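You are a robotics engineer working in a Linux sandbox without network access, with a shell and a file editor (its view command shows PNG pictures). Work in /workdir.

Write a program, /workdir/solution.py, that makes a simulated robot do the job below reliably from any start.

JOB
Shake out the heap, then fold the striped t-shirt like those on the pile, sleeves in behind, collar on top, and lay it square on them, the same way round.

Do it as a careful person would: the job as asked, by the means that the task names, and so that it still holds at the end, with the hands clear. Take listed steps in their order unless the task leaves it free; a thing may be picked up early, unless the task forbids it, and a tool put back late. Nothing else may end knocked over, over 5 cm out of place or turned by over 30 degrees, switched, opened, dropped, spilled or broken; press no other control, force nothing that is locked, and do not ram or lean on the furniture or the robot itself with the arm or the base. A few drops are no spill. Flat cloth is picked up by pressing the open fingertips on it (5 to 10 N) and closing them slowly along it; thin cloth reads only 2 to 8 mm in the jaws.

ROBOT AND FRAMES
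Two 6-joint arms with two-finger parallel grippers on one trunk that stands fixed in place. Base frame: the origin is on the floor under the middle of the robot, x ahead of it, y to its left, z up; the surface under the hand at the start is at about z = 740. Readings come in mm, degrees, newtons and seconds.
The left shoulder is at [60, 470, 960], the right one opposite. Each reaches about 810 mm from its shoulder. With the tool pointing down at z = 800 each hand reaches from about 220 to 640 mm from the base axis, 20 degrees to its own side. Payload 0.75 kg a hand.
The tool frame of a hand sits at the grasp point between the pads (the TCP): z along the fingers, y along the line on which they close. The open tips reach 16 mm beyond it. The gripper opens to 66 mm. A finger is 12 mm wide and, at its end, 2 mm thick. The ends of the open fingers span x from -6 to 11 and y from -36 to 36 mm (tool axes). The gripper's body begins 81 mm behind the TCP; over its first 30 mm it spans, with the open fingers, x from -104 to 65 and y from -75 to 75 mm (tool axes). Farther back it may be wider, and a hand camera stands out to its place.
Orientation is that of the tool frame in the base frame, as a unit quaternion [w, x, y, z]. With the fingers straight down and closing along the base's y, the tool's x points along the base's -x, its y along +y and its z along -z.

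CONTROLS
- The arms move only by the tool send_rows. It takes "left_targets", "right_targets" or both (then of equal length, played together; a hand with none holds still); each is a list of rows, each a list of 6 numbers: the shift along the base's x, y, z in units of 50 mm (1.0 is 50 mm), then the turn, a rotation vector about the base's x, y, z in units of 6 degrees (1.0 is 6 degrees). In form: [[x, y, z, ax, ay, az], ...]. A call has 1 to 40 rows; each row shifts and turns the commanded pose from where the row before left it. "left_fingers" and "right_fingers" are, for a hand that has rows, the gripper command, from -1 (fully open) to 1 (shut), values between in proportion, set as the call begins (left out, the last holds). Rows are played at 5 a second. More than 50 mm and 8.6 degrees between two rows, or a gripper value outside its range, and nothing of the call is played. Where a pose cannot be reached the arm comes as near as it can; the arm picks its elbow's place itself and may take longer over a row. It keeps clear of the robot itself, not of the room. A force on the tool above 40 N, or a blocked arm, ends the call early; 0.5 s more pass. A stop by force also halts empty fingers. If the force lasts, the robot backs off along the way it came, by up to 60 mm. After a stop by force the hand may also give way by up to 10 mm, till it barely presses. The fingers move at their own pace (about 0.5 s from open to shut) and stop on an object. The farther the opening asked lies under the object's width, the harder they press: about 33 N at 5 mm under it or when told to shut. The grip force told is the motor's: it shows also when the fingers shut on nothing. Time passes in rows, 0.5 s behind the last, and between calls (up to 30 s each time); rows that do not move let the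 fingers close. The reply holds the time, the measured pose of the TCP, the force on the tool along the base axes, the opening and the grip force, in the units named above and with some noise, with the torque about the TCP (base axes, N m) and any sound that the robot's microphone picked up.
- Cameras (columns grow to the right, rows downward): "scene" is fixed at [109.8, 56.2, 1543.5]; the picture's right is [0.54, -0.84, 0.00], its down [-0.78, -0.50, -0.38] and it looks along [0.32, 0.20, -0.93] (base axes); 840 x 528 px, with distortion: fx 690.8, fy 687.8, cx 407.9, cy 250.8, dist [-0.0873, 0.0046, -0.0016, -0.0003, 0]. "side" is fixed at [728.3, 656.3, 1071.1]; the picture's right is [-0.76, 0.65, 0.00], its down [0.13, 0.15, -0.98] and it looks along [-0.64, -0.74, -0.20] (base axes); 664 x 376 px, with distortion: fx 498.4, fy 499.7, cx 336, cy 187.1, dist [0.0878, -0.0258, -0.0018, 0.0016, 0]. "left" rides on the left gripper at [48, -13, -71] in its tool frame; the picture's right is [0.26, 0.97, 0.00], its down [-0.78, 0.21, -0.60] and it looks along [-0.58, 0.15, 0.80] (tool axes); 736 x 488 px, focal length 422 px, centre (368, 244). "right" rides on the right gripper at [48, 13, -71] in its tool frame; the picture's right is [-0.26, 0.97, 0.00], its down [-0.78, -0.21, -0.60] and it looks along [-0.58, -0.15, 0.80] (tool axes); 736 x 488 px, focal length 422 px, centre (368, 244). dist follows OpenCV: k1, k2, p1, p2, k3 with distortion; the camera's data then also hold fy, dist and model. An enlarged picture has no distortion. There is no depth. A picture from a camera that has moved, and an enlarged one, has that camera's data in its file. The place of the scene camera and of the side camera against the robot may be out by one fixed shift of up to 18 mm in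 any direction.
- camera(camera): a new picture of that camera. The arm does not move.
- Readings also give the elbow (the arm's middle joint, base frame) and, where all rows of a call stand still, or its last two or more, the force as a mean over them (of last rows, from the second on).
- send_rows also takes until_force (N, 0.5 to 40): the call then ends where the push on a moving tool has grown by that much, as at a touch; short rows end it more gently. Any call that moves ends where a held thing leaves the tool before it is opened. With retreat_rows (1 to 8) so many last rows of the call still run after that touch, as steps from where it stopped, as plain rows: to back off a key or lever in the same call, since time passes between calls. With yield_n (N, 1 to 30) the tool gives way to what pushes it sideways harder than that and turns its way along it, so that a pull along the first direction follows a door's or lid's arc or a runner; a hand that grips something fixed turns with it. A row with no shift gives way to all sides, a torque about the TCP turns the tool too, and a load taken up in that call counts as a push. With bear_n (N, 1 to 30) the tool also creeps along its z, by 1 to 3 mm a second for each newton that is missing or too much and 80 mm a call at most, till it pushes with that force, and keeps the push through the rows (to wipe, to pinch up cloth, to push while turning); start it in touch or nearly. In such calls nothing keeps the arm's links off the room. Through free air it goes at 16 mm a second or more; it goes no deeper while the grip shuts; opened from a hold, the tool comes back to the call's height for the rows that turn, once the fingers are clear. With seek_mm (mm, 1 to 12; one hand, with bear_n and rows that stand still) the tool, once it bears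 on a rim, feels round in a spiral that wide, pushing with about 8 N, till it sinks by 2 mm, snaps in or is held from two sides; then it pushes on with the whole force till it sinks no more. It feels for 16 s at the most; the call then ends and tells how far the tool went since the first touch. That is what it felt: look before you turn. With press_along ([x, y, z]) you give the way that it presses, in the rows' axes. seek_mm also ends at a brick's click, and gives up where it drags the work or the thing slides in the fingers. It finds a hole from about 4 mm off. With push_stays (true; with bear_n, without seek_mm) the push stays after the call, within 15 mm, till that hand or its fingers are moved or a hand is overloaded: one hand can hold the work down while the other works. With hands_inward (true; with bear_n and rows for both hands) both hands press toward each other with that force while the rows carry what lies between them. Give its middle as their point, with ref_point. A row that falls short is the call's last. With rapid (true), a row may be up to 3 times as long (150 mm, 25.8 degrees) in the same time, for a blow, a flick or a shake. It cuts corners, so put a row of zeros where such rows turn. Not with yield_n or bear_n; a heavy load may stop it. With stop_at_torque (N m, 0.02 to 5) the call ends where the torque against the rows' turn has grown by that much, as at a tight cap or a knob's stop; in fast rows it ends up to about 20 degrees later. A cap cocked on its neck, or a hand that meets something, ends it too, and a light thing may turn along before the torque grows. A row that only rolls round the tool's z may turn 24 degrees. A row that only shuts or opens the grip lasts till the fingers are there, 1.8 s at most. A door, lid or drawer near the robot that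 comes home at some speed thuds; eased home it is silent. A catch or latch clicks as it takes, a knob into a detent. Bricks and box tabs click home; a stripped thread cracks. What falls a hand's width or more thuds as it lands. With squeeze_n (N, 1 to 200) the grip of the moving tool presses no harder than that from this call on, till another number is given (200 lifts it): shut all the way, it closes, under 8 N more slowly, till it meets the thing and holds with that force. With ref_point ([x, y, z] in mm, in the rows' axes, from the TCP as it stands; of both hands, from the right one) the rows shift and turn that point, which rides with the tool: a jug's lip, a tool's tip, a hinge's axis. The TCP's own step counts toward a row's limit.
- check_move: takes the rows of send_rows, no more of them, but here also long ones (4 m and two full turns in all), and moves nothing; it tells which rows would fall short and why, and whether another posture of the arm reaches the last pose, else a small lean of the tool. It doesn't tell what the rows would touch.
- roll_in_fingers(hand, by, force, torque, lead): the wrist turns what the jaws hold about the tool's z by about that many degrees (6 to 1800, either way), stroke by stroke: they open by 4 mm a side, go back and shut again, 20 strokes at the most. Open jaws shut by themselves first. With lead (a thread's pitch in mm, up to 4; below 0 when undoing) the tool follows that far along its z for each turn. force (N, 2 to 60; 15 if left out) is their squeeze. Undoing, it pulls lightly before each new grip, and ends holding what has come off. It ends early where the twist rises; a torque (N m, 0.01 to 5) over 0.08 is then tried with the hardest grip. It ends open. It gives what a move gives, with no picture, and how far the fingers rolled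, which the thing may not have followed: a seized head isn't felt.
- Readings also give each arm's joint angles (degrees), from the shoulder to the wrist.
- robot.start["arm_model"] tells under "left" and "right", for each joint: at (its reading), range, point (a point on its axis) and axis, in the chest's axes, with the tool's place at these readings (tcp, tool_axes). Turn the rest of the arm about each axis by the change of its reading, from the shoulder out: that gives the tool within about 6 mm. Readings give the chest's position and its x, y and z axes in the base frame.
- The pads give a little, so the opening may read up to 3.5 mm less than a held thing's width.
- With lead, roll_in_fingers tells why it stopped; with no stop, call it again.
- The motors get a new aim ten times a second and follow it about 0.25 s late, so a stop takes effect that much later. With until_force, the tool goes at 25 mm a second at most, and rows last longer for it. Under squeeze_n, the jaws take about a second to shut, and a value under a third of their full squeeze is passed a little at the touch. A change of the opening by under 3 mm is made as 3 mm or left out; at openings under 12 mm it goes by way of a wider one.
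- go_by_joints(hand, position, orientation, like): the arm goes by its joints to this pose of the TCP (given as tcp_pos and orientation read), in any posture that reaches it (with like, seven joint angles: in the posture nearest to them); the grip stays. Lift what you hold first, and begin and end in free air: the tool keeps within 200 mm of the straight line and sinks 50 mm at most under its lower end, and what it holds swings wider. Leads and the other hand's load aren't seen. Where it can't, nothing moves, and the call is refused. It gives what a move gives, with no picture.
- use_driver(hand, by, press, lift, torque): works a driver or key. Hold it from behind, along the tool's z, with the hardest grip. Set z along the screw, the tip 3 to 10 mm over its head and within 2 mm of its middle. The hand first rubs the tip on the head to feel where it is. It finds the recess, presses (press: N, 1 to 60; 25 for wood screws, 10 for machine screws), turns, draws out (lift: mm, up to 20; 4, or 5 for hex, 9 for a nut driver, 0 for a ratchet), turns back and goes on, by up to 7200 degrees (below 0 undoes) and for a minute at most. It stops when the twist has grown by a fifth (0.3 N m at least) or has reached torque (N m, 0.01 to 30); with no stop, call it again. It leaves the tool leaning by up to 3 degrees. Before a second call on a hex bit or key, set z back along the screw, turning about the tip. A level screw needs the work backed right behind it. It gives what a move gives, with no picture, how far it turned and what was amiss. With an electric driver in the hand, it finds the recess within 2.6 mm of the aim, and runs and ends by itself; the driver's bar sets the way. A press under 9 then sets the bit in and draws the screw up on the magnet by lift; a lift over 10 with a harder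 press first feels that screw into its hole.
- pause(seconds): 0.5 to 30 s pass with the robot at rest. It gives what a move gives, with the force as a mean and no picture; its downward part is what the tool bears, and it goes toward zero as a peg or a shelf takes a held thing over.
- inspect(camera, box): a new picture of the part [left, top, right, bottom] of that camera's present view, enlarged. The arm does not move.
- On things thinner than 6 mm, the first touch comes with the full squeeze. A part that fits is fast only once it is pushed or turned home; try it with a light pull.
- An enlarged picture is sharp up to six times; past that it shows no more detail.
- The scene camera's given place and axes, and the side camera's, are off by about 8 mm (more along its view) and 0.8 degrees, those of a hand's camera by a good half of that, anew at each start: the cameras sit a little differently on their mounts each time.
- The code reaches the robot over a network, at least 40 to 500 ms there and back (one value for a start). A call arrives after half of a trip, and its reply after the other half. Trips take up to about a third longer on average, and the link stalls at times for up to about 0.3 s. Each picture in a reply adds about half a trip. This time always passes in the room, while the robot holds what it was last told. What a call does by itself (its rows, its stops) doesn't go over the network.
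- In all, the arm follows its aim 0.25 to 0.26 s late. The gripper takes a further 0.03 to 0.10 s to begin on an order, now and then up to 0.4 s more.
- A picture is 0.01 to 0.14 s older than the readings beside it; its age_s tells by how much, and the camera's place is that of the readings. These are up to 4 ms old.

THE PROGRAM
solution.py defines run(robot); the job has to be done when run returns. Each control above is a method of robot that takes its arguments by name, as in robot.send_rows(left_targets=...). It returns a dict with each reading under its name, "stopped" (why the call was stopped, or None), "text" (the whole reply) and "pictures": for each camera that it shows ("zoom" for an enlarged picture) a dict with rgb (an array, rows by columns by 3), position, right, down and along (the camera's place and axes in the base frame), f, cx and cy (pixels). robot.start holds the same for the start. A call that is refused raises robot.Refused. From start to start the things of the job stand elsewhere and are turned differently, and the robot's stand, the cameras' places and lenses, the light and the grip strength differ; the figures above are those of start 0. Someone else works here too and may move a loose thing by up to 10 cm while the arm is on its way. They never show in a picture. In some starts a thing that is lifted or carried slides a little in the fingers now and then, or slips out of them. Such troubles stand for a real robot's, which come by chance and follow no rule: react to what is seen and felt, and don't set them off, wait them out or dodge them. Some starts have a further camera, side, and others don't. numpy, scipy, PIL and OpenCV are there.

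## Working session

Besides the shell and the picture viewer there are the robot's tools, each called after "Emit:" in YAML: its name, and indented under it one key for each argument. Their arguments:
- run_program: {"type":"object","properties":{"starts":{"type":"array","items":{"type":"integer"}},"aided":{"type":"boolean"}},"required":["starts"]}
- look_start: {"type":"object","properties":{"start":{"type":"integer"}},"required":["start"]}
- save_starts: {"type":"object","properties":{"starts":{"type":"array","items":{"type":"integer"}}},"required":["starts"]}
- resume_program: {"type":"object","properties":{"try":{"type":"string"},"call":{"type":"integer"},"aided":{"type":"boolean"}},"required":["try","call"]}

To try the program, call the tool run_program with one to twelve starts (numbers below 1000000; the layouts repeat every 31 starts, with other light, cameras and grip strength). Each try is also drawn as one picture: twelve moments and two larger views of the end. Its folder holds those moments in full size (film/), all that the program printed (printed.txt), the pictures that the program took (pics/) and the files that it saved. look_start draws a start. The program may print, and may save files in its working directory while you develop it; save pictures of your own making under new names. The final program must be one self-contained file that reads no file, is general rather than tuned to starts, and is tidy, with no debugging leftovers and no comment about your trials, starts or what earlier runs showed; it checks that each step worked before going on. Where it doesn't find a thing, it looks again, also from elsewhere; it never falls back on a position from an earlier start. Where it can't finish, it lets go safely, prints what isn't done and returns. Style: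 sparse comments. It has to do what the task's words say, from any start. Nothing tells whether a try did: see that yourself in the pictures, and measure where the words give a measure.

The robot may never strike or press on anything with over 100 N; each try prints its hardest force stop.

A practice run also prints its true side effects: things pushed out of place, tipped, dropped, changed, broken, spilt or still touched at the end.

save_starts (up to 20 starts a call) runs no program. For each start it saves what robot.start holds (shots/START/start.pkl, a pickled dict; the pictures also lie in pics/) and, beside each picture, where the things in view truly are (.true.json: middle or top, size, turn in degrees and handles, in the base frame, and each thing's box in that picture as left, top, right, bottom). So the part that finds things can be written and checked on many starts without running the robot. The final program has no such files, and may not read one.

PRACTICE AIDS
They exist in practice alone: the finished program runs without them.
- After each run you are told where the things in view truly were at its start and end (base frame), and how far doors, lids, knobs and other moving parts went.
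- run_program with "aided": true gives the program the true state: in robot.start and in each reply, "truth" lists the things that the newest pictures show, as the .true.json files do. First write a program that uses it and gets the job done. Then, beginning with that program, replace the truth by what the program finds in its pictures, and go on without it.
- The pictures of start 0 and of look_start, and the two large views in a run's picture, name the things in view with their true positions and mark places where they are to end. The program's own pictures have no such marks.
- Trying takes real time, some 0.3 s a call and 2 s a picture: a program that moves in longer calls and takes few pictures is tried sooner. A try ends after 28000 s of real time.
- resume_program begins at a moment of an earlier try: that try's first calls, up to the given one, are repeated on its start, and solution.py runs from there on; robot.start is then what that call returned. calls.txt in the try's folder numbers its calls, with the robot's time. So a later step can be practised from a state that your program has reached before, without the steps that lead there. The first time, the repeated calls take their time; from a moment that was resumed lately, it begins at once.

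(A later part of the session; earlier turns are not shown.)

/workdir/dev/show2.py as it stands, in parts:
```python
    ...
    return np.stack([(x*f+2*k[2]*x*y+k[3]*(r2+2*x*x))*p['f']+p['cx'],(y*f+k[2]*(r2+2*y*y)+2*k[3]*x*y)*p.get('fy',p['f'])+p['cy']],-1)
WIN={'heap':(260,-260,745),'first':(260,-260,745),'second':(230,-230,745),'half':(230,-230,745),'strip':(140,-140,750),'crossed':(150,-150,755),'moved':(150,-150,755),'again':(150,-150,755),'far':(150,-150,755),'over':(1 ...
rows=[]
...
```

Emit:
run_program:
  starts: [135,143,150,139,138,34,136,29,33,104,125,23]
  aided: true

```text
start 135: the program ran to its end; ended at 261 s after 102 calls; force stops 0; side effects: none; picture: runs/026_start135/film.png
truly, at the start (base frame, mm): striped t-shirt middle [429.0, 144.0, 772.0], its own corners (two of the hem, then the upper outer ends) [[355.0, 171.0, 741.0], [425.0, 150.0, 741.0], [435.0, 33.0, 741.0], [410.0, 236.0, 741.0]], the middle of its top edge [497.0, 89.0, 745.0], 21% lying open; yo-yo middle [240.0, -170.0, 755.0], turned 90.0 degrees; green shorts middle [423.0, -269.0, 768.0], its own corners (two of the hem, then the upper outer ends) [[378.0, -252.0, 741.0], [404.0, -361.0, 741.0], [454.0, -322.0, 743.0], [471.0, -285.0, 741.0]], the middle of its top edge [543.0, -279.0, 756.0], 25% lying open; folded red t-shirt middle [324.0, 598.0, 801.0], turned -94.0 degrees; folded grey t-shirt middle [328.0, 591.0, 780.0], turned -94.0 degrees; folded yellow t-shirt middle [327.0, 598.0, 759.0], turned -95.0 degrees; whistle middle [213.0, -291.0, 749.0], turned -98.0 degrees; t-shirt board middle [328.0, 597.0, 744.0], turned -95.0 degrees
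truly, at the end (base frame, mm): striped t-shirt middle [298.0, 586.0, 828.0], its own corners (two of the hem, then the upper outer ends) [[343.0, 581.0, 813.0], [330.0, 557.0, 831.0], [359.0, 558.0, 820.0], [341.0, 584.0, 825.0]], the middle of its top edge [415.0, 597.0, 813.0], 27% lying open; folded red t-shirt middle [306.0, 600.0, 801.0], turned -93.0 degrees; folded grey t-shirt middle [314.0, 598.0, 780.0], turned -90.0 degrees; folded yellow t-shirt middle [312.0, 603.0, 759.0], turned -91.0 degrees; t-shirt board middle [313.0, 598.0, 744.0], turned -91.0 degrees

start 143: the program ran to its end; ended at 110 s after 57 calls; force stops 0; side effects: none; picture: runs/026_start143/film.png
truly, at the start (base frame, mm): striped t-shirt middle [460.0, 116.0, 772.0], its own corners (two of the hem, then the upper outer ends) [[389.0, 80.0, 741.0], [452.0, 116.0, 741.0], [545.0, 45.0, 741.0], [379.0, 164.0, 741.0]], the middle of its top edge [546.0, 129.0, 745.0], 21% lying open; folded red t-shirt middle [335.0, 478.0, 801.0], turned -102.0 degrees; folded grey t-shirt middle [337.0, 467.0, 780.0], turned -102.0 degrees; folded yellow t-shirt middle [338.0, 478.0, 759.0], turned -103.0 degrees; t-shirt board middle [338.0, 477.0, 744.0], turned -102.0 degrees; yo-yo middle [240.0, -270.0, 755.0], turned 90.0 degrees; green shorts middle [423.0, -369.0, 768.0], its own corners (two of the hem, then the upper outer ends) [[377.0, -352.0, 741.0], [404.0, -461.0, 741.0], [454.0, -422.0, 743.0], [471.0, -385.0, 741.0]], the middle of its top edge [543.0, -380.0, 756.0], 25% lying open
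truly, at the end (base frame, mm): striped t-shirt middle [469.0, 25.0, 748.0], its own corners (two of the hem, then the upper outer ends) [[412.0, -103.0, 763.0], [468.0, -154.0, 747.0], [275.0, -31.0, 741.0], [473.0, 193.0, 752.0]], the middle of its top edge [410.0, 184.0, 744.0], 54% lying open; folded red t-shirt middle [335.0, 478.0, 801.0], turned -102.0 degrees; folded grey t-shirt middle [337.0, 467.0, 780.0], turned -102.0 degrees; folded yellow t-shirt middle [338.0, 478.0, 759.0], turned -103.0 degrees; t-shirt board middle [338.0, 477.0, 744.0], turned -102.0 degrees; green shorts middle [423.0, -369.0, 768.0], its own corners (two of the hem, then the upper outer ends) [[377.0, -352.0, 741.0], [404.0, -461.0, 741.0], [454.0, -422.0, 743.0], [471.0, -385.0, 741.0]], the middle of its top edge [543.0, -380.0, 756.0], 25% lying open
spread: the hem does not lie open
spread: the hem does not lie open
spread: the hem does not lie open
Not done: the shirt is not folded on the pile, as the hem does not lie open.

start 150: the program ran to its end; ended at 312 s after 133 calls; force stops 0; side effects: none; picture: runs/026_start150/film.png
truly, at the start (base frame, mm): striped t-shirt middle [454.0, 227.0, 772.0], its own corners (two of the hem, then the upper outer ends) [[377.0, 206.0, 741.0], [447.0, 229.0, 741.0], [522.0, 140.0, 741.0], [385.0, 291.0, 741.0]], the middle of its top edge [541.0, 221.0, 745.0], 20% lying open; folded red t-shirt middle [361.0, 568.0, 801.0], turned -74.0 degrees; folded grey t-shirt middle [367.0, 566.0, 780.0], turned -74.0 degrees; yo-yo middle [240.0, -170.0, 755.0], turned 90.0 degrees; folded yellow t-shirt middle [363.0, 568.0, 759.0], turned -75.0 degrees; t-shirt board middle [364.0, 568.0, 744.0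], turned -74.0 degrees; green shorts middle [423.0, -269.0, 768.0], its own corners (two of the hem, then the upper outer ends) [[377.0, -252.0, 741.0], [404.0, -361.0, 741.0], [454.0, -322.0, 743.0], [471.0, -285.0, 741.0]], the middle of its top edge [543.0, -280.0, 756.0], 25% lying open; whistle middle [213.0, -291.0, 749.0], turned -98.0 degrees
truly, at the end (base frame, mm): striped t-shirt middle [339.0, 587.0, 830.0], its own corners (two of the hem, then the upper outer ends) [[425.0, 627.0, 818.0], [427.0, 578.0, 828.0], [343.0, 478.0, 812.0], [368.0, 597.0, 848.0]], the middle of its top edge [450.0, 574.0, 826.0], 25% lying open; folded red t-shirt middle [362.0, 581.0, 801.0], turned -74.0 degrees; folded grey t-shirt middle [370.0, 581.0, 780.0], turned -72.0 degrees; folded yellow t-shirt middle [367.0, 584.0, 759.0], turned -74.0 degrees; t-shirt board middle [368.0, 581.0, 744.0], turned -73.0 degrees

start 139: the program ran to its end; ended at 241 s after 103 calls; force stops 0; side effects: none; picture: runs/026_start139/film.png
truly, at the start (base frame, mm): striped t-shirt middle [468.0, 139.0, 772.0], its own corners (two of the hem, then the upper outer ends) [[390.0, 155.0, 741.0], [463.0, 144.0, 741.0], [491.0, 31.0, 741.0], [434.0, 228.0, 741.0]], the middle of its top edge [544.0, 96.0, 745.0], 21% lying open; yo-yo middle [240.0, -170.0, 755.0], turned 90.0 degrees; green shorts middle [423.0, -269.0, 768.0], its own corners (two of the hem, then the upper outer ends) [[377.0, -252.0, 741.0], [404.0, -361.0, 741.0], [454.0, -322.0, 743.0], [471.0, -285.0, 741.0]], the middle of its top edge [543.0, -280.0, 756.0], 25% lying open; folded red t-shirt middle [388.0, 566.0, 801.0], turned -107.0 degrees; whistle middle [213.0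, -291.0, 749.0], turned -98.0 degrees; folded grey t-shirt middle [390.0, 557.0, 780.0], turned -106.0 degrees; folded yellow t-shirt middle [391.0, 565.0, 759.0], turned -108.0 degrees; t-shirt board middle [391.0, 564.0, 744.0], turned -107.0 degrees
truly, at the end (base frame, mm): striped t-shirt middle [364.0, 583.0, 830.0], its own corners (two of the hem, then the upper outer ends) [[458.0, 586.0, 833.0], [463.0, 504.0, 825.0], [386.0, 541.0, 829.0], [409.0, 597.0, 837.0]], the middle of its top edge [462.0, 568.0, 838.0], 25% lying open; folded red t-shirt middle [387.0, 577.0, 801.0], turned -106.0 degrees; folded grey t-shirt middle [392.0, 568.0, 780.0], turned -104.0 degrees; folded yellow t-shirt middle [393.0, 578.0, 759.0], turned -106.0 degrees; t-shirt board middle [395.0, 577.0, 744.0], turned -105.0 degrees

start 138: the program ran to its end; ended at 263 s after 102 calls; force stops 0; side effects: none; picture: runs/026_start138/film.png
truly, at the start (base frame, mm): striped t-shirt middle [441.0, 166.0, 772.0], its own corners (two of the hem, then the upper outer ends) [[369.0, 132.0, 741.0], [434.0, 167.0, 741.0], [524.0, 92.0, 741.0], [362.0, 217.0, 741.0]], the middle of its top edge [528.0, 176.0, 745.0], 20% lying open; folded red t-shirt middle [328.0, 558.0, 801.0], turned -97.0 degrees; yo-yo middle [240.0, -220.0, 755.0], turned 90.0 degrees; folded grey t-shirt middle [331.0, 548.0, 780.0], turned -97.0 degrees; folded yellow t-shirt middle [331.0, 558.0, 759.0], turned -98.0 degrees; t-shirt board middle [331.0, 557.0, 744.0], turned -97.0 degrees; green shorts middle [423.0, -319.0, 768.0], its own corners (two of the hem, then the upper outer ends) [[377.0, -302.0, 741.0], [404.0, -411.0, 741.0], [454.0, -372.0, 743.0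], [471.0, -335.0, 741.0]], the middle of its top edge [543.0, -330.0, 756.0], 25% lying open; whistle middle [213.0, -341.0, 749.0], turned -98.0 degrees
truly, at the end (base frame, mm): striped t-shirt middle [328.0, 564.0, 829.0], its own corners (two of the hem, then the upper outer ends) [[404.0, 570.0, 836.0], [373.0, 465.0, 822.0], [376.0, 517.0, 823.0], [376.0, 565.0, 830.0]], the middle of its top edge [443.0, 561.0, 813.0], 27% lying open; folded red t-shirt middle [349.0, 557.0, 801.0], turned -104.0 degrees; folded grey t-shirt middle [354.0, 547.0, 780.0], turned -102.0 degrees; folded yellow t-shirt middle [355.0, 558.0, 759.0], turned -104.0 degrees; t-shirt board middle [356.0, 556.0, 744.0], turned -103.0 degrees; green shorts middle [423.0, -319.0, 768.0], its own corners (two of the hem, then the upper outer ends) [[377.0, -302.0, 741.0], [404.0, -411.0, 741.0], [454.0, -372.0, 743.0], [471.0, -335.0, 741.0]], the middle of its top edge [543.0, -330.0, 756.0], 25% lying open; whistle middle [213.0, -341.0, 749.0], turned -98.0 degrees

start 34: the program ran to its end; ended at 295 s after 159 calls; force stops 1, the hardest at 40 N; side effects: none; picture: runs/026_start34/film.png
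truly, at the start (base frame, mm): striped t-shirt middle [446.0, -142.0, 772.0], its own corners (two of the hem, then the upper outer ends) [[367.0, -148.0, 741.0], [439.0, -139.0, 741.0], [496.0, -241.0, 741.0], [390.0, -66.0, 741.0]], the middle of its top edge [530.0, -164.0, 745.0], 21% lying open; folded red t-shirt middle [420.0, 318.0, 801.0], turned -109.0 degrees; folded grey t-shirt middle [421.0, 311.0, 780.0], turned -108.0 degrees; folded yellow t-shirt middle [423.0, 318.0, 759.0], turned -110.0 degrees; t-shirt board middle [423.0, 316.0, 744.0], turned -109.0 degrees; yo-yo middle [290.0, -470.0, 755.0], turned 90.0 degrees
truly, at the end (base frame, mm): striped t-shirt middle [433.0, 108.0, 751.0], its own corners (two of the hem, then the upper outer ends) [[265.0, 239.0, 748.0], [238.0, 179.0, 742.0], [467.0, -34.0, 747.0], [539.0, 125.0, 742.0]], the middle of its top edge [613.0, 34.0, 742.0], 47% lying open; whistle middle [263.0, -591.0, 749.0], turned -98.0 degrees; yo-yo middle [290.0, -470.0, 755.0], turned 90.0 degrees; green shorts middle [473.0, -569.0, 768.0], its own corners (two of the hem, then the upper outer ends) [[428.0, -552.0, 741.0], [454.0, -661.0, 741.0], [504.0, -622.0, 743.0], [521.0, -585.0, 741.0]], the middle of its top edge [593.0, -579.0, 756.0], 25% lying open; folded red t-shirt middle [413.0, 314.0, 801.0], turned -110.0 degrees; folded grey t-shirt middle [417.0, 311.0, 780.0], turned -109.0 degrees; folded yellow t-shirt middle [419.0, 317.0, 759.0], turned -111.0 degrees; t-shirt board middle [417.0, 313.0, 744.0], turned -108.0 degrees
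shake_out: a move was cut short (stopped in row 6 (left hand): the force on the tool passed its limit at 40 N (the readings are from after the stop); the commanded pose is now the measured one)
stack: the shirt is not folded to a straight strip
stack: the shirt is not folded to a straight strip
Not done: the shirt is not folded on the pile, as the shirt is not folded to a straight strip.

start 136: the program ran to its end; ended at 305 s after 158 calls; force stops 4, the hardest at 40 N; side effects: none; picture: runs/026_start136/film.png
truly, at the start (base frame, mm): striped t-shirt middle [440.0, -25.0, 772.0], its own corners (two of the hem, then the upper outer ends) [[369.0, -61.0, 741.0], [432.0, -25.0, 741.0], [525.0, -96.0, 741.0], [359.0, 23.0, 741.0]], the middle of its top edge [526.0, -12.0, 745.0], 20% lying open; folded red t-shirt middle [361.0, 336.0, 801.0], turned -114.0 degrees; folded grey t-shirt middle [361.0, 333.0, 780.0], turned -114.0 degrees; folded yellow t-shirt middle [364.0, 335.0, 759.0], turned -115.0 degrees; t-shirt board middle [364.0, 334.0, 744.0], turned -114.0 degrees; yo-yo middle [240.0, -420.0, 755.0], turned 90.0 degrees; green shorts middle [423.0, -519.0, 768.0], its own corners (two of the hem, then the upper outer ends) [[377.0, -502.0, 741.0], [404.0, -611.0, 741.0], [454.0, -572.0, 743.0], [471.0, -535.0, 741.0]], the middle of its top edge [543.0, -530.0, 756.0], 25% lying open
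truly, at the end (base frame, mm): striped t-shirt middle [352.0, 121.0, 748.0], its own corners (two of the hem, then the upper outer ends) [[152.0, 221.0, 741.0], [142.0, 135.0, 745.0], [429.0, -1.0, 741.0], [435.0, 146.0, 747.0]], the middle of its top edge [534.0, 57.0, 742.0], 53% lying open; green shorts middle [423.0, -519.0, 768.0], its own corners (two of the hem, then the upper outer ends) [[377.0, -502.0, 741.0], [404.0, -611.0, 741.0], [454.0, -572.0, 743.0], [471.0, -535.0, 741.0]], the middle of its top edge [543.0, -530.0, 756.0], 25% lying open; whistle middle [213.0, -541.0, 749.0], turned -98.0 degrees; folded red t-shirt middle [368.0, 340.0, 801.0], turned -113.0 degrees; yo-yo middle [240.0, -420.0, 755.0], turned 90.0 degrees; folded grey t-shirt middle [370.0, 336.0, 780.0], turned -112.0 degrees; folded yellow t-shirt middle [372.0, 340.0, 759.0], turned -114.0 degrees; t-shirt board middle [372.0, 334.0, 744.0], turned -111.0 degrees
fold_side: the fingers did not catch the cloth
fetch_pile: a move was cut short (stopped in row 8 (left hand): the force on the tool passed its limit at 40 N (the readings are from after the stop); the commanded pose is now the measured one)
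fetch_pile: a move was cut short (stopped in row 9 (left hand): the force on the tool passed its limit at 40 N (the readings are from after the stop); the commanded pose is now the measured one)
fetch_pile: a move was cut short (stopped in row 8 (left hand): the force on the tool passed its limit at 40 N (the readings are from after the stop); the commanded pose is now the measured one)
fetch_pile: a move was cut short (stopped in row 9 (left hand): the force on the tool passed its limit at 40 N (the readings are from after the stop); the commanded pose is now the measured one)
Not done: the shirt is not folded on the pile, as a move was cut short (stopped in row 9 (left hand): the force on the tool passed its limit at 40 N (the readings are from after the stop); the commanded pose is now the measured one).

start 29: the program ran to its end; ended at 291 s after 129 calls; force stops 0; side effects: none; picture: runs/026_start29/film.png
truly, at the start (base frame, mm): striped t-shirt middle [475.0, -154.0, 772.0], its own corners (two of the hem, then the upper outer ends) [[397.0, -141.0, 741.0], [469.0, -149.0, 741.0], [502.0, -261.0, 741.0], [438.0, -67.0, 741.0]], the middle of its top edge [552.0, -194.0, 745.0], 21% lying open; yo-yo middle [290.0, -470.0, 755.0], turned 90.0 degrees; folded red t-shirt middle [402.0, 305.0, 801.0], turned -84.0 degrees; folded grey t-shirt middle [408.0, 306.0, 780.0], turned -83.0 degrees; folded yellow t-shirt middle [404.0, 306.0, 759.0], turned -85.0 degrees; green shorts middle [473.0, -569.0, 768.0], its own corners (two of the hem, then the upper outer ends) [[427.0, -552.0, 741.0], [454.0, -661.0, 741.0], [504.0, -622.0, 743.0], [521.0, -585.0, 741.0]], the middle of its top edge [593.0, -580.0, 756.0], 25%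 lying open; t-shirt board middle [405.0, 305.0, 744.0], turned -84.0 degrees; whistle middle [263.0, -591.0, 749.0], turned -98.0 degrees
truly, at the end (base frame, mm): striped t-shirt middle [340.0, 294.0, 829.0], its own corners (two of the hem, then the upper outer ends) [[391.0, 297.0, 816.0], [408.0, 268.0, 822.0], [398.0, 284.0, 819.0], [373.0, 305.0, 845.0]], the middle of its top edge [451.0, 303.0, 815.0], 26% lying open; whistle middle [263.0, -591.0, 749.0], turned -98.0 degrees; yo-yo middle [290.0, -470.0, 755.0], turned 90.0 degrees; green shorts middle [473.0, -569.0, 768.0], its own corners (two of the hem, then the upper outer ends) [[427.0, -552.0, 741.0], [454.0, -661.0, 741.0], [504.0, -622.0, 743.0], [521.0, -585.0, 741.0]], the middle of its top edge [593.0, -580.0, 756.0], 25% lying open; folded red t-shirt middle [367.0, 302.0, 801.0], turned -83.0 degrees; folded grey t-shirt middle [378.0, 304.0, 780.0], turned -82.0 degrees; folded yellow t-shirt middle [374.0, 303.0, 759.0], turned -84.0 degrees; t-shirt board middle [376.0, 303.0, 744.0], turned -83.0 degrees

start 33: the program ran to its end; ended at 247 s after 111 calls; force stops 0; side effects: tee board was pushed out of place; picture: runs/026_start33/film.png
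truly, at the start (base frame, mm): striped t-shirt middle [472.0, 54.0, 772.0], its own corners (two of the hem, then the upper outer ends) [[396.0, 77.0, 741.0], [467.0, 59.0, 741.0], [485.0, -56.0, 741.0], [447.0, 145.0, 741.0]], the middle of its top edge [543.0, 4.0, 745.0], 20% lying open; folded red t-shirt middle [311.0, 448.0, 801.0], turned -84.0 degrees; folded grey t-shirt middle [318.0, 449.0, 780.0], turned -83.0 degrees; folded yellow t-shirt middle [314.0, 448.0, 759.0], turned -85.0 degrees; t-shirt board middle [315.0, 447.0, 744.0], turned -84.0 degrees; yo-yo middle [240.0, -320.0, 755.0], turned 90.0 degrees
truly, at the end (base frame, mm): striped t-shirt middle [324.0, 476.0, 827.0], its own corners (two of the hem, then the upper outer ends) [[399.0, 528.0, 822.0], [424.0, 399.0, 825.0], [364.0, 421.0, 827.0], [354.0, 473.0, 828.0]], the middle of its top edge [420.0, 496.0, 815.0], 28% lying open; folded red t-shirt middle [353.0, 467.0, 801.0], turned -88.0 degrees; folded grey t-shirt middle [361.0, 466.0, 780.0], turned -87.0 degrees; folded yellow t-shirt middle [357.0, 469.0, 759.0], turned -88.0 degrees; t-shirt board middle [359.0, 472.0, 744.0], turned -88.0 degrees; green shorts middle [423.0, -419.0, 768.0], its own corners (two of the hem, then the upper outer ends) [[377.0, -402.0, 741.0], [404.0, -511.0, 741.0], [454.0, -472.0, 743.0], [471.0, -435.0, 741.0]], the middle of its top edge [543.0, -430.0, 756.0], 25% lying open; whistle middle [213.0, -441.0, 749.0], turned -98.0 degrees; yo-yo middle [240.0, -320.0, 755.0], turned 90.0 degrees

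start 104: the program ran to its end; ended at 235 s after 98 calls; force stops 0; side effects: none; picture: runs/026_start104/film.png
truly, at the start (base frame, mm): striped t-shirt middle [429.0, 144.0, 772.0], its own corners (two of the hem, then the upper outer ends) [[355.0, 171.0, 741.0], [425.0, 150.0, 741.0], [435.0, 33.0, 741.0], [410.0, 236.0, 741.0]], the middle of its top edge [497.0, 89.0, 745.0], 21% lying open; folded red t-shirt middle [324.0, 598.0, 801.0], turned -94.0 degrees; folded grey t-shirt middle [328.0, 591.0, 780.0], turned -94.0 degrees; yo-yo middle [240.0, -170.0, 755.0], turned 90.0 degrees; folded yellow t-shirt middle [327.0, 598.0, 759.0], turned -95.0 degrees; t-shirt board middle [328.0, 597.0, 744.0], turned -95.0 degrees; green shorts middle [423.0, -269.0, 768.0], its own corners (two of the hem, then the upper outer ends) [[378.0, -252.0, 741.0], [404.0, -361.0, 741.0], [454.0, -322.0, 743.0], [471.0, -285.0, 741.0]], the middle of its top edge [543.0, -279.0, 756.0], 25% lying open; whistle middle [213.0, -291.0, 749.0], turned -98.0 degrees
truly, at the end (base frame, mm): striped t-shirt middle [276.0, 598.0, 830.0], its own corners (two of the hem, then the upper outer ends) [[337.0, 630.0, 813.0], [330.0, 567.0, 827.0], [324.0, 601.0, 826.0], [318.0, 606.0, 838.0]], the middle of its top edge [394.0, 601.0, 813.0], 27% lying open; folded red t-shirt middle [294.0, 601.0, 801.0], turned -94.0 degrees; folded grey t-shirt middle [302.0, 595.0, 780.0], turned -93.0 degrees; folded yellow t-shirt middle [301.0, 602.0, 759.0], turned -94.0 degrees; t-shirt board middle [301.0, 600.0, 744.0], turned -93.0 degrees

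start 125: the program ran to its end; ended at 285 s after 116 calls; force stops 0; side effects: none; picture: runs/026_start125/film.png
truly, at the start (base frame, mm): striped t-shirt middle [457.0, -31.0, 772.0], its own corners (two of the hem, then the upper outer ends) [[379.0, -47.0, 741.0], [450.0, -29.0, 741.0], [519.0, -122.0, 741.0], [392.0, 37.0, 741.0]], the middle of its top edge [543.0, -43.0, 745.0], 20% lying open; folded red t-shirt middle [328.0, 321.0, 801.0], turned -112.0 degrees; folded grey t-shirt middle [328.0, 316.0, 780.0], turned -111.0 degrees; folded yellow t-shirt middle [331.0, 320.0, 759.0], turned -113.0 degrees; t-shirt board middle [331.0, 319.0, 744.0], turned -112.0 degrees; yo-yo middle [240.0, -420.0, 755.0], turned 90.0 degrees
truly, at the end (base frame, mm): striped t-shirt middle [316.0, 346.0, 826.0], its own corners (two of the hem, then the upper outer ends) [[384.0, 304.0, 821.0], [346.0, 244.0, 820.0], [366.0, 270.0, 814.0], [338.0, 324.0, 818.0]], the middle of its top edge [425.0, 311.0, 813.0], 28% lying open; green shorts middle [423.0, -519.0, 768.0], its own corners (two of the hem, then the upper outer ends) [[377.0, -502.0, 741.0], [404.0, -611.0, 741.0], [454.0, -572.0, 743.0], [471.0, -535.0, 741.0]], the middle of its top edge [543.0, -530.0, 756.0], 25% lying open; whistle middle [213.0, -541.0, 749.0], turned -98.0 degrees; folded red t-shirt middle [331.0, 316.0, 801.0], turned -115.0 degrees; yo-yo middle [240.0, -420.0, 755.0], turned 90.0 degrees; folded grey t-shirt middle [333.0, 315.0, 780.0], turned -112.0 degrees; folded yellow t-shirt middle [336.0, 318.0, 759.0], turned -114.0 degrees; t-shirt board middle [338.0, 319.0, 744.0], turned -113.0 degrees

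start 23: the program ran to its end; ended at 268 s after 117 calls; force stops 0; side effects: none; picture: runs/026_start23/film.png
truly, at the start (base frame, mm): striped t-shirt middle [480.0, 105.0, 772.0], its own corners (two of the hem, then the upper outer ends) [[402.0, 92.0, 741.0], [473.0, 108.0, 741.0], [539.0, 11.0, 741.0], [418.0, 176.0, 741.0]], the middle of its top edge [566.0, 90.0, 745.0], 21% lying open; folded red t-shirt middle [366.0, 518.0, 801.0], turned -118.0 degrees; folded grey t-shirt middle [366.0, 516.0, 780.0], turned -117.0 degrees; folded yellow t-shirt middle [369.0, 517.0, 759.0], turned -119.0 degrees; yo-yo middle [240.0, -220.0, 755.0], turned 90.0 degrees; t-shirt board middle [369.0, 515.0, 744.0], turned -118.0 degrees; green shorts middle [423.0, -319.0, 768.0], its own corners (two of the hem, then the upper outer ends) [[377.0, -302.0, 741.0], [404.0, -411.0, 741.0], [454.0, -372.0, 743.0], [471.0, -335.0, 741.0]], the middle of its top edge [543.0, -330.0, 756.0], 25% lying open; whistle middle [213.0, -341.0, 749.0], turned -98.0 degrees
truly, at the end (base frame, mm): striped t-shirt middle [368.0, 517.0, 828.0], its own corners (two of the hem, then the upper outer ends) [[384.0, 480.0, 816.0], [339.0, 392.0, 806.0], [398.0, 468.0, 820.0], [422.0, 459.0, 812.0]], the middle of its top edge [466.0, 450.0, 820.0], 28% lying open; folded red t-shirt middle [371.0, 493.0, 801.0], turned -118.0 degrees; folded grey t-shirt middle [373.0, 494.0, 780.0], turned -116.0 degrees; folded yellow t-shirt middle [377.0, 494.0, 759.0], turned -117.0 degrees; t-shirt board middle [379.0, 494.0, 744.0], turned -117.0 degrees; green shorts middle [423.0, -319.0, 768.0], its own corners (two of the hem, then the upper outer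 ends) [[377.0, -302.0, 741.0], [404.0, -411.0, 741.0], [454.0, -372.0, 743.0], [471.0, -335.0, 741.0]], the middle of its top edge [543.0, -330.0, 756.0], 25% lying open; whistle middle [213.0, -341.0, 749.0], turned -98.0 degrees
```

```bash
cd /workdir; sed -i "s/'again':(150,-150,755)/'again':(370,60,830)/" dev/show2.py; SC=0.34 python3 dev/show2.py 026 135,150,139,138,29,33,104,125,23 strip,placed,bundle,again 2; for s in 135 150 139 138 29 33 104 125 23; do echo "== $s $(awk '/^strip/{f=1} f&&/^shut/' runs/026_start$s/log.txt | grep -o 'w[0-9.]*' | tr '\n' ' ')"; grep -E '^BUNDLE|back|TROUBLE' runs/026_start$s/log.txt | cut -c1-130; done
```

```text
== 135 w6.1 w6.5 w7.5 w5.8 
BUNDLE (327,206 @4.4) fit [ -2. -12.] -5 x -115.0 120.0 y -116.0 86.0 fill 0.85
BUNDLE (327,206 @4.4) fit [-13.  -8.] -6 x -121.0 105.0 y -113.0 88.0 fill 0.83
  back (327,589 @-8.0) reckoned (327,589 @-8.0) seen (308,567 @-8.0)
== 150 w6.0 w1.1 w6.0 w3.9 w7.6 w4.7 w7.6 w6.8 
BUNDLE (348,225 @0.1) fit [ 9. -2.] 6 x -109.0 109.0 y -114.0 102.0 fill 0.78
BUNDLE (348,225 @0.1) fit [-17.  -1.] 1 x -133.0 83.0 y -118.0 101.0 fill 0.77
  back (356,578 @13.9) reckoned (294,583 @13.9) seen (294,583 @13.9)
  back (356,578 @13.9) reckoned (355,578 @13.9) seen (351,598 @13.9)
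== 139 w6.8 w6.1 w7.1 w7.1 
BUNDLE (345,213 @0.3) fit [14.  7.] -7 x -102.0 114.0 y -100.0 96.0 fill 0.81
BUNDLE (345,213 @0.3) fit [ -1. -10.] 4 x -118.0 98.0 y -106.0 100.0 fill 0.81
  back (397,571 @-20.1) reckoned (397,571 @-20.1) seen (383,577 @-20.1)
== 138 w7.0 w5.2 w6.2 w8.8 
BUNDLE (333,237 @-7.8) fit [17. -0.] 4 x -99.0 126.0 y -108.0 98.0 fill 0.81
BUNDLE (333,237 @-7.8) fit [1. 3.] 2 x -115.0 95.0 y -112.0 100.0 fill 0.81
  back (344,557 @-10.3) reckoned (344,557 @-10.3) seen (360,538 @-10.3)
== 29 w8.1 w5.5 w9.2 w7.0 
BUNDLE (335,218 @1.8) fit [-0.  2.] -3 x -57.0 121.0 y -98.0 79.0 fill 0.58
BUNDLE (335,218 @1.8) fit [-22.  -6.] -4 x -63.0 103.0 y -105.0 67.0 fill 0.55
  back (386,300 @3.1) reckoned (367,298 @3.1) seen (367,298 @3.1)
== 33 w7.4 w7.4 w9.4 w8.2 
BUNDLE (329,239 @-3.8) fit [-3. 13.] 1 x -119.0 118.0 y -103.0 109.0 fill 0.81
BUNDLE (329,239 @-3.8) fit [-36.   8.] -1 x -143.0 82.0 y -106.0 107.0 fill 0.83
  back (316,460 @4.6) reckoned (316,460 @4.6) seen (262,452 @4.6)
  back (316,460 @4.6) reckoned (323,472 @4.6) seen (323,472 @4.6)
== 104 w6.7 w4.8 w6.7 w7.4 w7.4 w6.7 
BUNDLE (321,217 @-1.4) fit [-4. -2.] -7 x -122.0 111.0 y -104.0 98.0 fill 0.83
BUNDLE (321,217 @-1.4) fit [ -6. -11.] 0 x -119.0 99.0 y -109.0 101.0 fill 0.83
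  back (315,596 @-7.3) reckoned (315,596 @-7.3) seen (297,586 @-7.3)
== 125 w8.3 w7.3 w8.6 w9.1 
BUNDLE (327,232 @-4.1) fit [ 3. -1.] 9 x -116.0 119.0 y -98.0 104.0 fill 0.78
BUNDLE (327,232 @-4.1) fit [-41.   5.] -1 x -138.0 86.0 y -104.0 102.0 fill 0.82
  back (331,328 @-24.9) reckoned (331,328 @-24.9) seen (297,351 @-24.9)
  back (331,328 @-24.9) reckoned (364,306 @-24.9) seen (326,337 @-24.9)
== 23 w6.0 w7.4 w8.7 w4.6 w8.5 w4.4 
BUNDLE (340,215 @-5.1) fit [-13.   2.] 6 x -127.0 109.0 y -93.0 104.0 fill 0.80
BUNDLE (340,215 @-5.1) fit [-27.   7.] 4 x -139.0 94.0 y -111.0 109.0 fill 0.73
  back (368,505 @-25.0) reckoned (368,505 @-25.0) seen (373,501 @-25.0)
```

View /workdir/view/m.jpg

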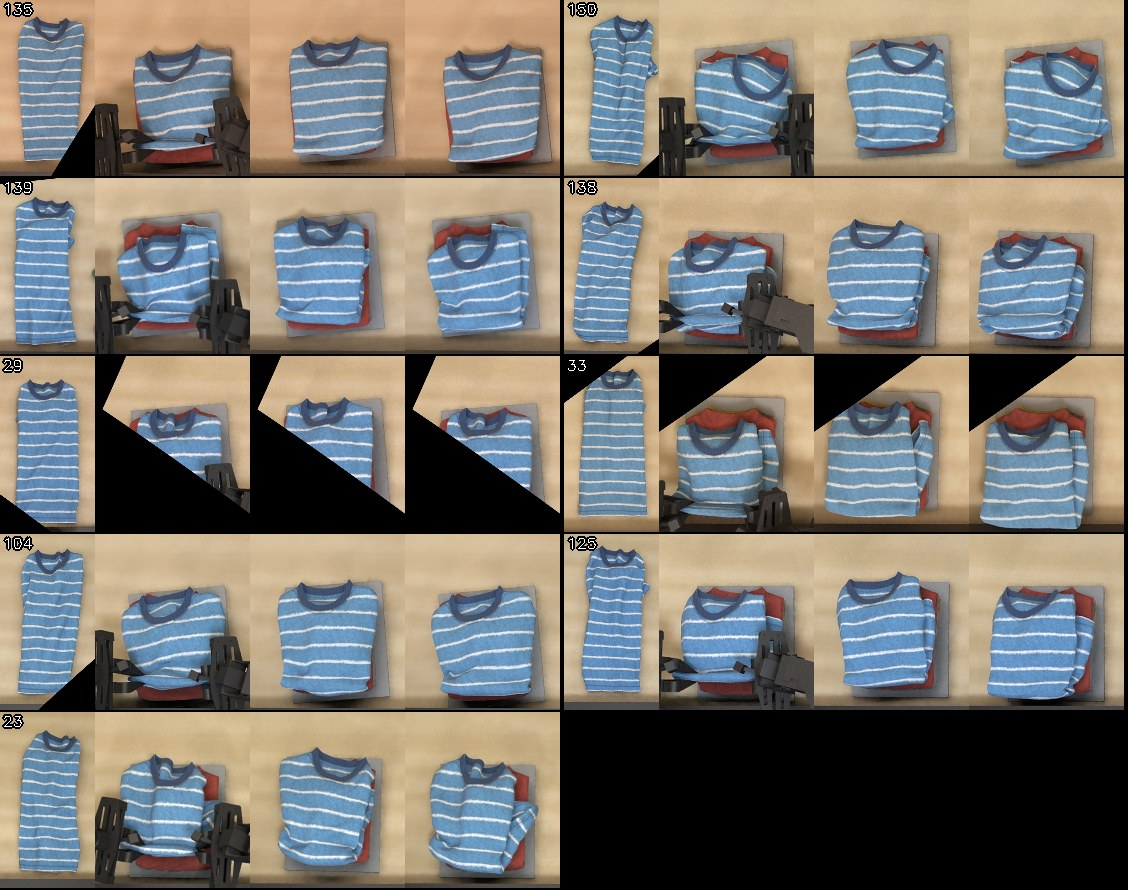

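```bash
cd /workdir; f(){ echo "=== $1"; awk "/$2/{f=1} f" runs/026_start$1/log.txt | grep -E "$3" | sed 's/real=[0-9]* //; s/ r:\[ 3[0-9][0-9]\. -5.*//' | cut -c1-${5:-170} | head -$4; }; f 143 'heap' 'heap|hem|ends|peek|grips|shut' 16; f 34 't=' 'pile|push|!!|outline|TROUBLE|ends|peek' 40 150; f 136 '^strip' 'pile|push|!!' 14;  f 33 '^again' 'pile|push|!!' 14
```

```text
=== 143
heap t=5.1 l:[ 332.  561. 1080.] e[ 2.  1. -0.] F[12.  4.  6.] w65.9
    hem [389.  80. 741.] [452. 116. 741.] slv [545.  45. 741.] [379. 164. 741.] neck [546. 129. 745.] 0.21 851.0
  ends {'left': array([348., 190., 740.]), 'right': array([546.,  46., 740.])} (-400.0, np.float64(410.0)) 29448
  grips {'left': (array([524.,  66., 740.]), (-42.2324108453997, 14))}
    hem [389.  80. 741.] [454. 113. 741.] slv [546.  45. 741.] [379. 164. 741.] neck [547. 128. 745.] 0.21 842.0
shut t=12.6 l:[523.  63. 747.] e[-1. -3. 14.] F[-1.  1. 11.] w4.0
    hem [389.  80. 741.] [455. 112. 741.] slv [534.  37. 741.] [379. 164. 741.] neck [548. 128. 745.] 0.2 842.0
heap t=21.8 l:[ 330.  556. 1080.] e[ 0. -4.  0.] F[-6. -2. -8.] w49.8
    hem [360.  82. 742.] [425.  79. 741.] slv [459. -23. 741.] [378. 164. 741.] neck [542.  97. 752.] 0.24 832.0
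  ends {'left': array([454., 218., 740.]), 'right': array([384., -12., 740.])} (-400.0, np.float64(410.0)) 33560
  peek left [454. 218. 740.] [  1. -22.   0.]
  peek right [384. -12. 740.] [ 14. -19.   0.]
  grips {'left': (array([451., 171., 740.]), (-98.99973683769636, 20)), 'right': (array([407.,  -6., 740.]), (71.37339254366296, 20))}
    hem [359.  82. 742.] [425.  79. 741.] slv [459. -23. 741.] [379. 164. 741.] neck [541.  97. 752.] 0.24 831.0
shut t=31.9 l:[453. 166. 750.] e[ 2. -5. 17.] F[-6.  3. 17.] w4.6 r:[403.  -8. 742.] e[-3. -1.  9.] F[-1.  0.  6.] w4.6
    hem [359.  82. 741.] [426.  77. 741.] slv [458. -23. 741.] [393. 166. 741.] neck [545.  92. 748.] 0.24 832.0
=== 34
pushed t=21.8 l:[470. 264. 743.] e[ -7. -12.  -3.] F[  9. -16.   2.] w65.9
  pile None None ([424.0, 374.0, 801.0], -6.0)
  pile [ 380.  520. 1150.] (416,358 @-1.7) ([424.0, 374.0, 801.0], -6.0)
  pile [ 416.  358. 1091.] (405,363 @0.1) ([424.0, 374.0, 801.0], -6.0)
  ends {'left': array([374., -52., 740.]), 'right': array([ 496., -268.,  740.])} (np.float64(-448.0), np.float64(282.0)) 29056
  peek left [374. -52. 740.] [ 2. 14.  0.]
  peek right [ 496. -268.  740.] [-7. 22.  0.]
!! t=44.5 l:[386. -56. 744.] e[-4.  4. 11.] F[ 1. -1.  0.] w40.0 r:[ 477. -226.  748.] e[-2. -4. 15.] F[ 5.  2. -4.] w40.0
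TROUBLE shake_out a move was cut short (stopped in row 6 (left hand): the force on the tool passed its limit at 40 N (the readings are from after the 
  ends {'left': array([376., -52., 740.]), 'right': array([ 500., -264.,  740.])} (np.float64(-448.0), np.float64(282.0)) 28692
  peek left [376. -52. 740.] [ 2. 16.  0.]
  peek right [ 500. -264.  740.] [-6. 23.  0.]
  peek left [258.  99. 740.] [ 4. 15.  0.]
  peek right [ 273. -187.  740.] [11.  5.  0.]
  outline (638,-9 @-2.3) hem 214.0 last 612.0 [128. 158. 156. 195. 160.] [-146. -162. -165. -199. -158.]
  outline (640,-6 @-2.3) hem 214.0 last 612.0 [88. 84. 84. 79. 75.] [-84. -87. -81. -84. -77.]
  pile None None ([424.0, 374.0, 801.0], -6.0)
  pile [ 380.  520. 1150.] (416,358 @-0.5) ([424.0, 374.0, 801.0], -6.0)
  pile [ 416.  358. 1091.] (405,362 @0.1) ([424.0, 374.0, 801.0], -6.0)
  push (405,362 @0.1) travel -140 turn 1 drift -46 offset 36 -> (360,222 @1.0)
pushed t=181.6 l:[389. 337. 743.] e[-5.  6. -3.] F[2. 2. 2.] w65.9
  pile None (384,234 @-8.4) None
  push (384,234 @-8.4) travel 51 turn 5 drift -17 offset 59 -> (373,286 @-3.7)
pushed t=198.1 l:[422. 164. 747.] e[-3. -9.  1.] F[ 11. -14.   7.] w65.6
  pile None None ([386.0, 278.0, 801.0], -4.0)
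  pile [ 380.  520. 1150.] None ([386.0, 278.0, 801.0], -4.0)
  pile [ 380.  340. 1150.] (367,277 @-0.2) ([386.0, 278.0, 801.0], -4.0)
  pile [ 367.  277. 1091.] (367,286 @-0.4) ([386.0, 278.0, 801.0], -4.0)
  push (367,286 @-0.4) travel -64 turn 1 drift -21 offset 32 -> (346,222 @1.0)
pushed t=222.7 l:[373. 334. 744.] e[-4.  3. -2.] F[2. 2. 3.] w65.9
  pile None (365,229 @-6.5) None
  outline (634,42 @-0.7) hem 222.0 last 604.0 [77. 72. 69. 80. 93.] [ -77.  -72.  -61. -100.  -81.]
TROUBLE stack the shirt is not folded to a straight strip
  outline (634,42 @-0.7) hem 222.0 last 604.0 [75. 72. 69. 80. 93.] [ -77.  -72.  -61. -100.  -81.]
TROUBLE stack the shirt is not folded to a straight strip
  push (365,229 @-6.5) travel 66 turn 0 drift 22 offset -37 -> (394,292 @-6.5)
pushed t=253.3 l:[339. 183. 747.] e[-6. -6.  1.] F[  6. -13.   8.] w65.9
  pile None None ([396.0, 288.0, 801.0], -14.0)
  pile [ 380.  520. 1150.] None ([396.0, 288.0, 801.0], -14.0)
  pile [ 380.  340. 1150.] (376,277 @-8.2) ([396.0, 288.0, 801.0], -14.0)
=== 136
  pile None (358,350 @-23.5) ([361.0, 336.0, 801.0], -24.0)
  push (358,350 @-23.5) travel -119 turn 24 drift 11 offset -58 -> (345,232 @1.0)
pushed t=152.1 l:[280. 343. 742.] e[-5.  3. -4.] F[-1.  4.  3.] w66.0
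  pile None (359,253 @-0.1) ([362.0, 241.0, 801.0], 1.0)
  push (359,253 @-0.1) travel -21 turn 1 drift -7 offset 25 -> (352,232 @1.0)
pushed t=167.6 l:[373. 345. 742.] e[-2.  4. -4.] F[3. 2. 3.] w66.0
  pile None (359,252 @-0.4) ([362.0, 240.0, 801.0], 0.0)
  push (359,252 @-0.4) travel -20 turn 1 drift -7 offset 21 -> (352,232 @1.0)
!! t=182.2 l:[377. 400. 742.] e[ 6. 59. -4.] F[-1. -1. -0.] w66.0
TROUBLE fetch_pile a move was cut short (stopped in row 8 (left hand): the force on the tool passed its limit at 40 N (the readings are from after the stop); the commande
  pile None (359,252 @-0.4) ([362.0, 240.0, 801.0], 0.0)
  push (359,252 @-0.4) travel -20 turn 1 drift -7 offset 21 -> (352,232 @1.0)
!! t=202.4 l:[377. 389. 742.] e[ 6. 48. -4.] F[-5. -1. -1.] w66.0
TROUBLE fetch_pile a move was cut short (stopped in row 9 (left hand): the force on the tool passed its limit at 40 N (the readings are from after the stop); the commande
=== 33
  push (329,239 @-3.8) travel 193 turn 0 drift -26 offset 15 -> (317,433 @-3.8)
pushed t=187.5 l:[322. 320. 743.] e[-3. -4. -3.] F[  7. -13.   2.] w65.9
  push (317,433 @-3.8) travel 28 turn 8 drift -0 offset 70 -> (316,460 @4.6)
pushed t=199.9 l:[391. 349. 743.] e[-4. -8. -3.] F[  8. -13.   2.] w65.9
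  pile None (262,452 @4.6) ([313.0, 451.0, 801.0], 3.0)
  push (316,460 @4.6) travel 84 turn 0 drift 28 offset -37 -> (337,546 @4.6)
pushed t=216.7 l:[305. 432. 743.] e[-4. -3. -3.] F[ 8. -6. -5.] w65.9
  push (337,546 @4.6) travel -80 turn 0 drift 27 offset -37 -> (370,468 @4.6)
pushed t=231.3 l:[321. 580. 742.] e[-3.  6. -4.] F[ 3. 15.  7.] w65.9
  pile None None ([353.0, 467.0, 801.0], 2.0)
  pile None None ([353.0, 467.0, 801.0], 2.0)
  pile [ 380.  520. 1150.] (321,467 @4.6) ([353.0, 467.0, 801.0], 2.0)
  pile [ 321.  467. 1091.] (323,472 @4.6) ([353.0, 467.0, 801.0], 2.0)
```

```bash
cd /workdir; python3 - <<'E'
import cv2,numpy as np,glob
def grab(s,names):
    return [cv2.resize(cv2.imread(f),(420,264),interpolation=cv2.INTER_AREA) for f in names]
rows=[]
fs=sorted(glob.glob('runs/026_start143/pics/*.png'))[4:]; print([f[-13:] for f in fs[:10]]); rows.append(grab(143,fs[1:4]))
for s in (34,136):
    fs=sorted(glob.glob(f'runs/026_start{s}/pics/*scene.png')); print(s,[f[-13:-10] for f in fs]); k={34:[-8,-5,-3],136:[-8,-7,-6]}[s]; rows.append(grab(s,[fs[i] for i in k]))
cv2.imwrite('view/m.jpg',np.vstack([np.hstack(r) for r in rows]))
E
```

```text
['002_scene.png', '004_scene.png', '013_scene.png', '/015_left.png', '016_right.png', '029_scene.png', '/031_left.png', '032_right.png', '044_scene.png', '/046_left.png']
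34 ['000', '002', '004', '020', '027', '043', '059', '077', '086', '095', '097', '099', '112', '120', '134', '136', '145', '160', '174', '184']
136 ['000', '002', '004', '006', '022', '041', '052', '080', '082', '084', '092', '100', '113', '115', '128', '130', '138', '146', '159', '161', '174', '182', '184', '186']
```

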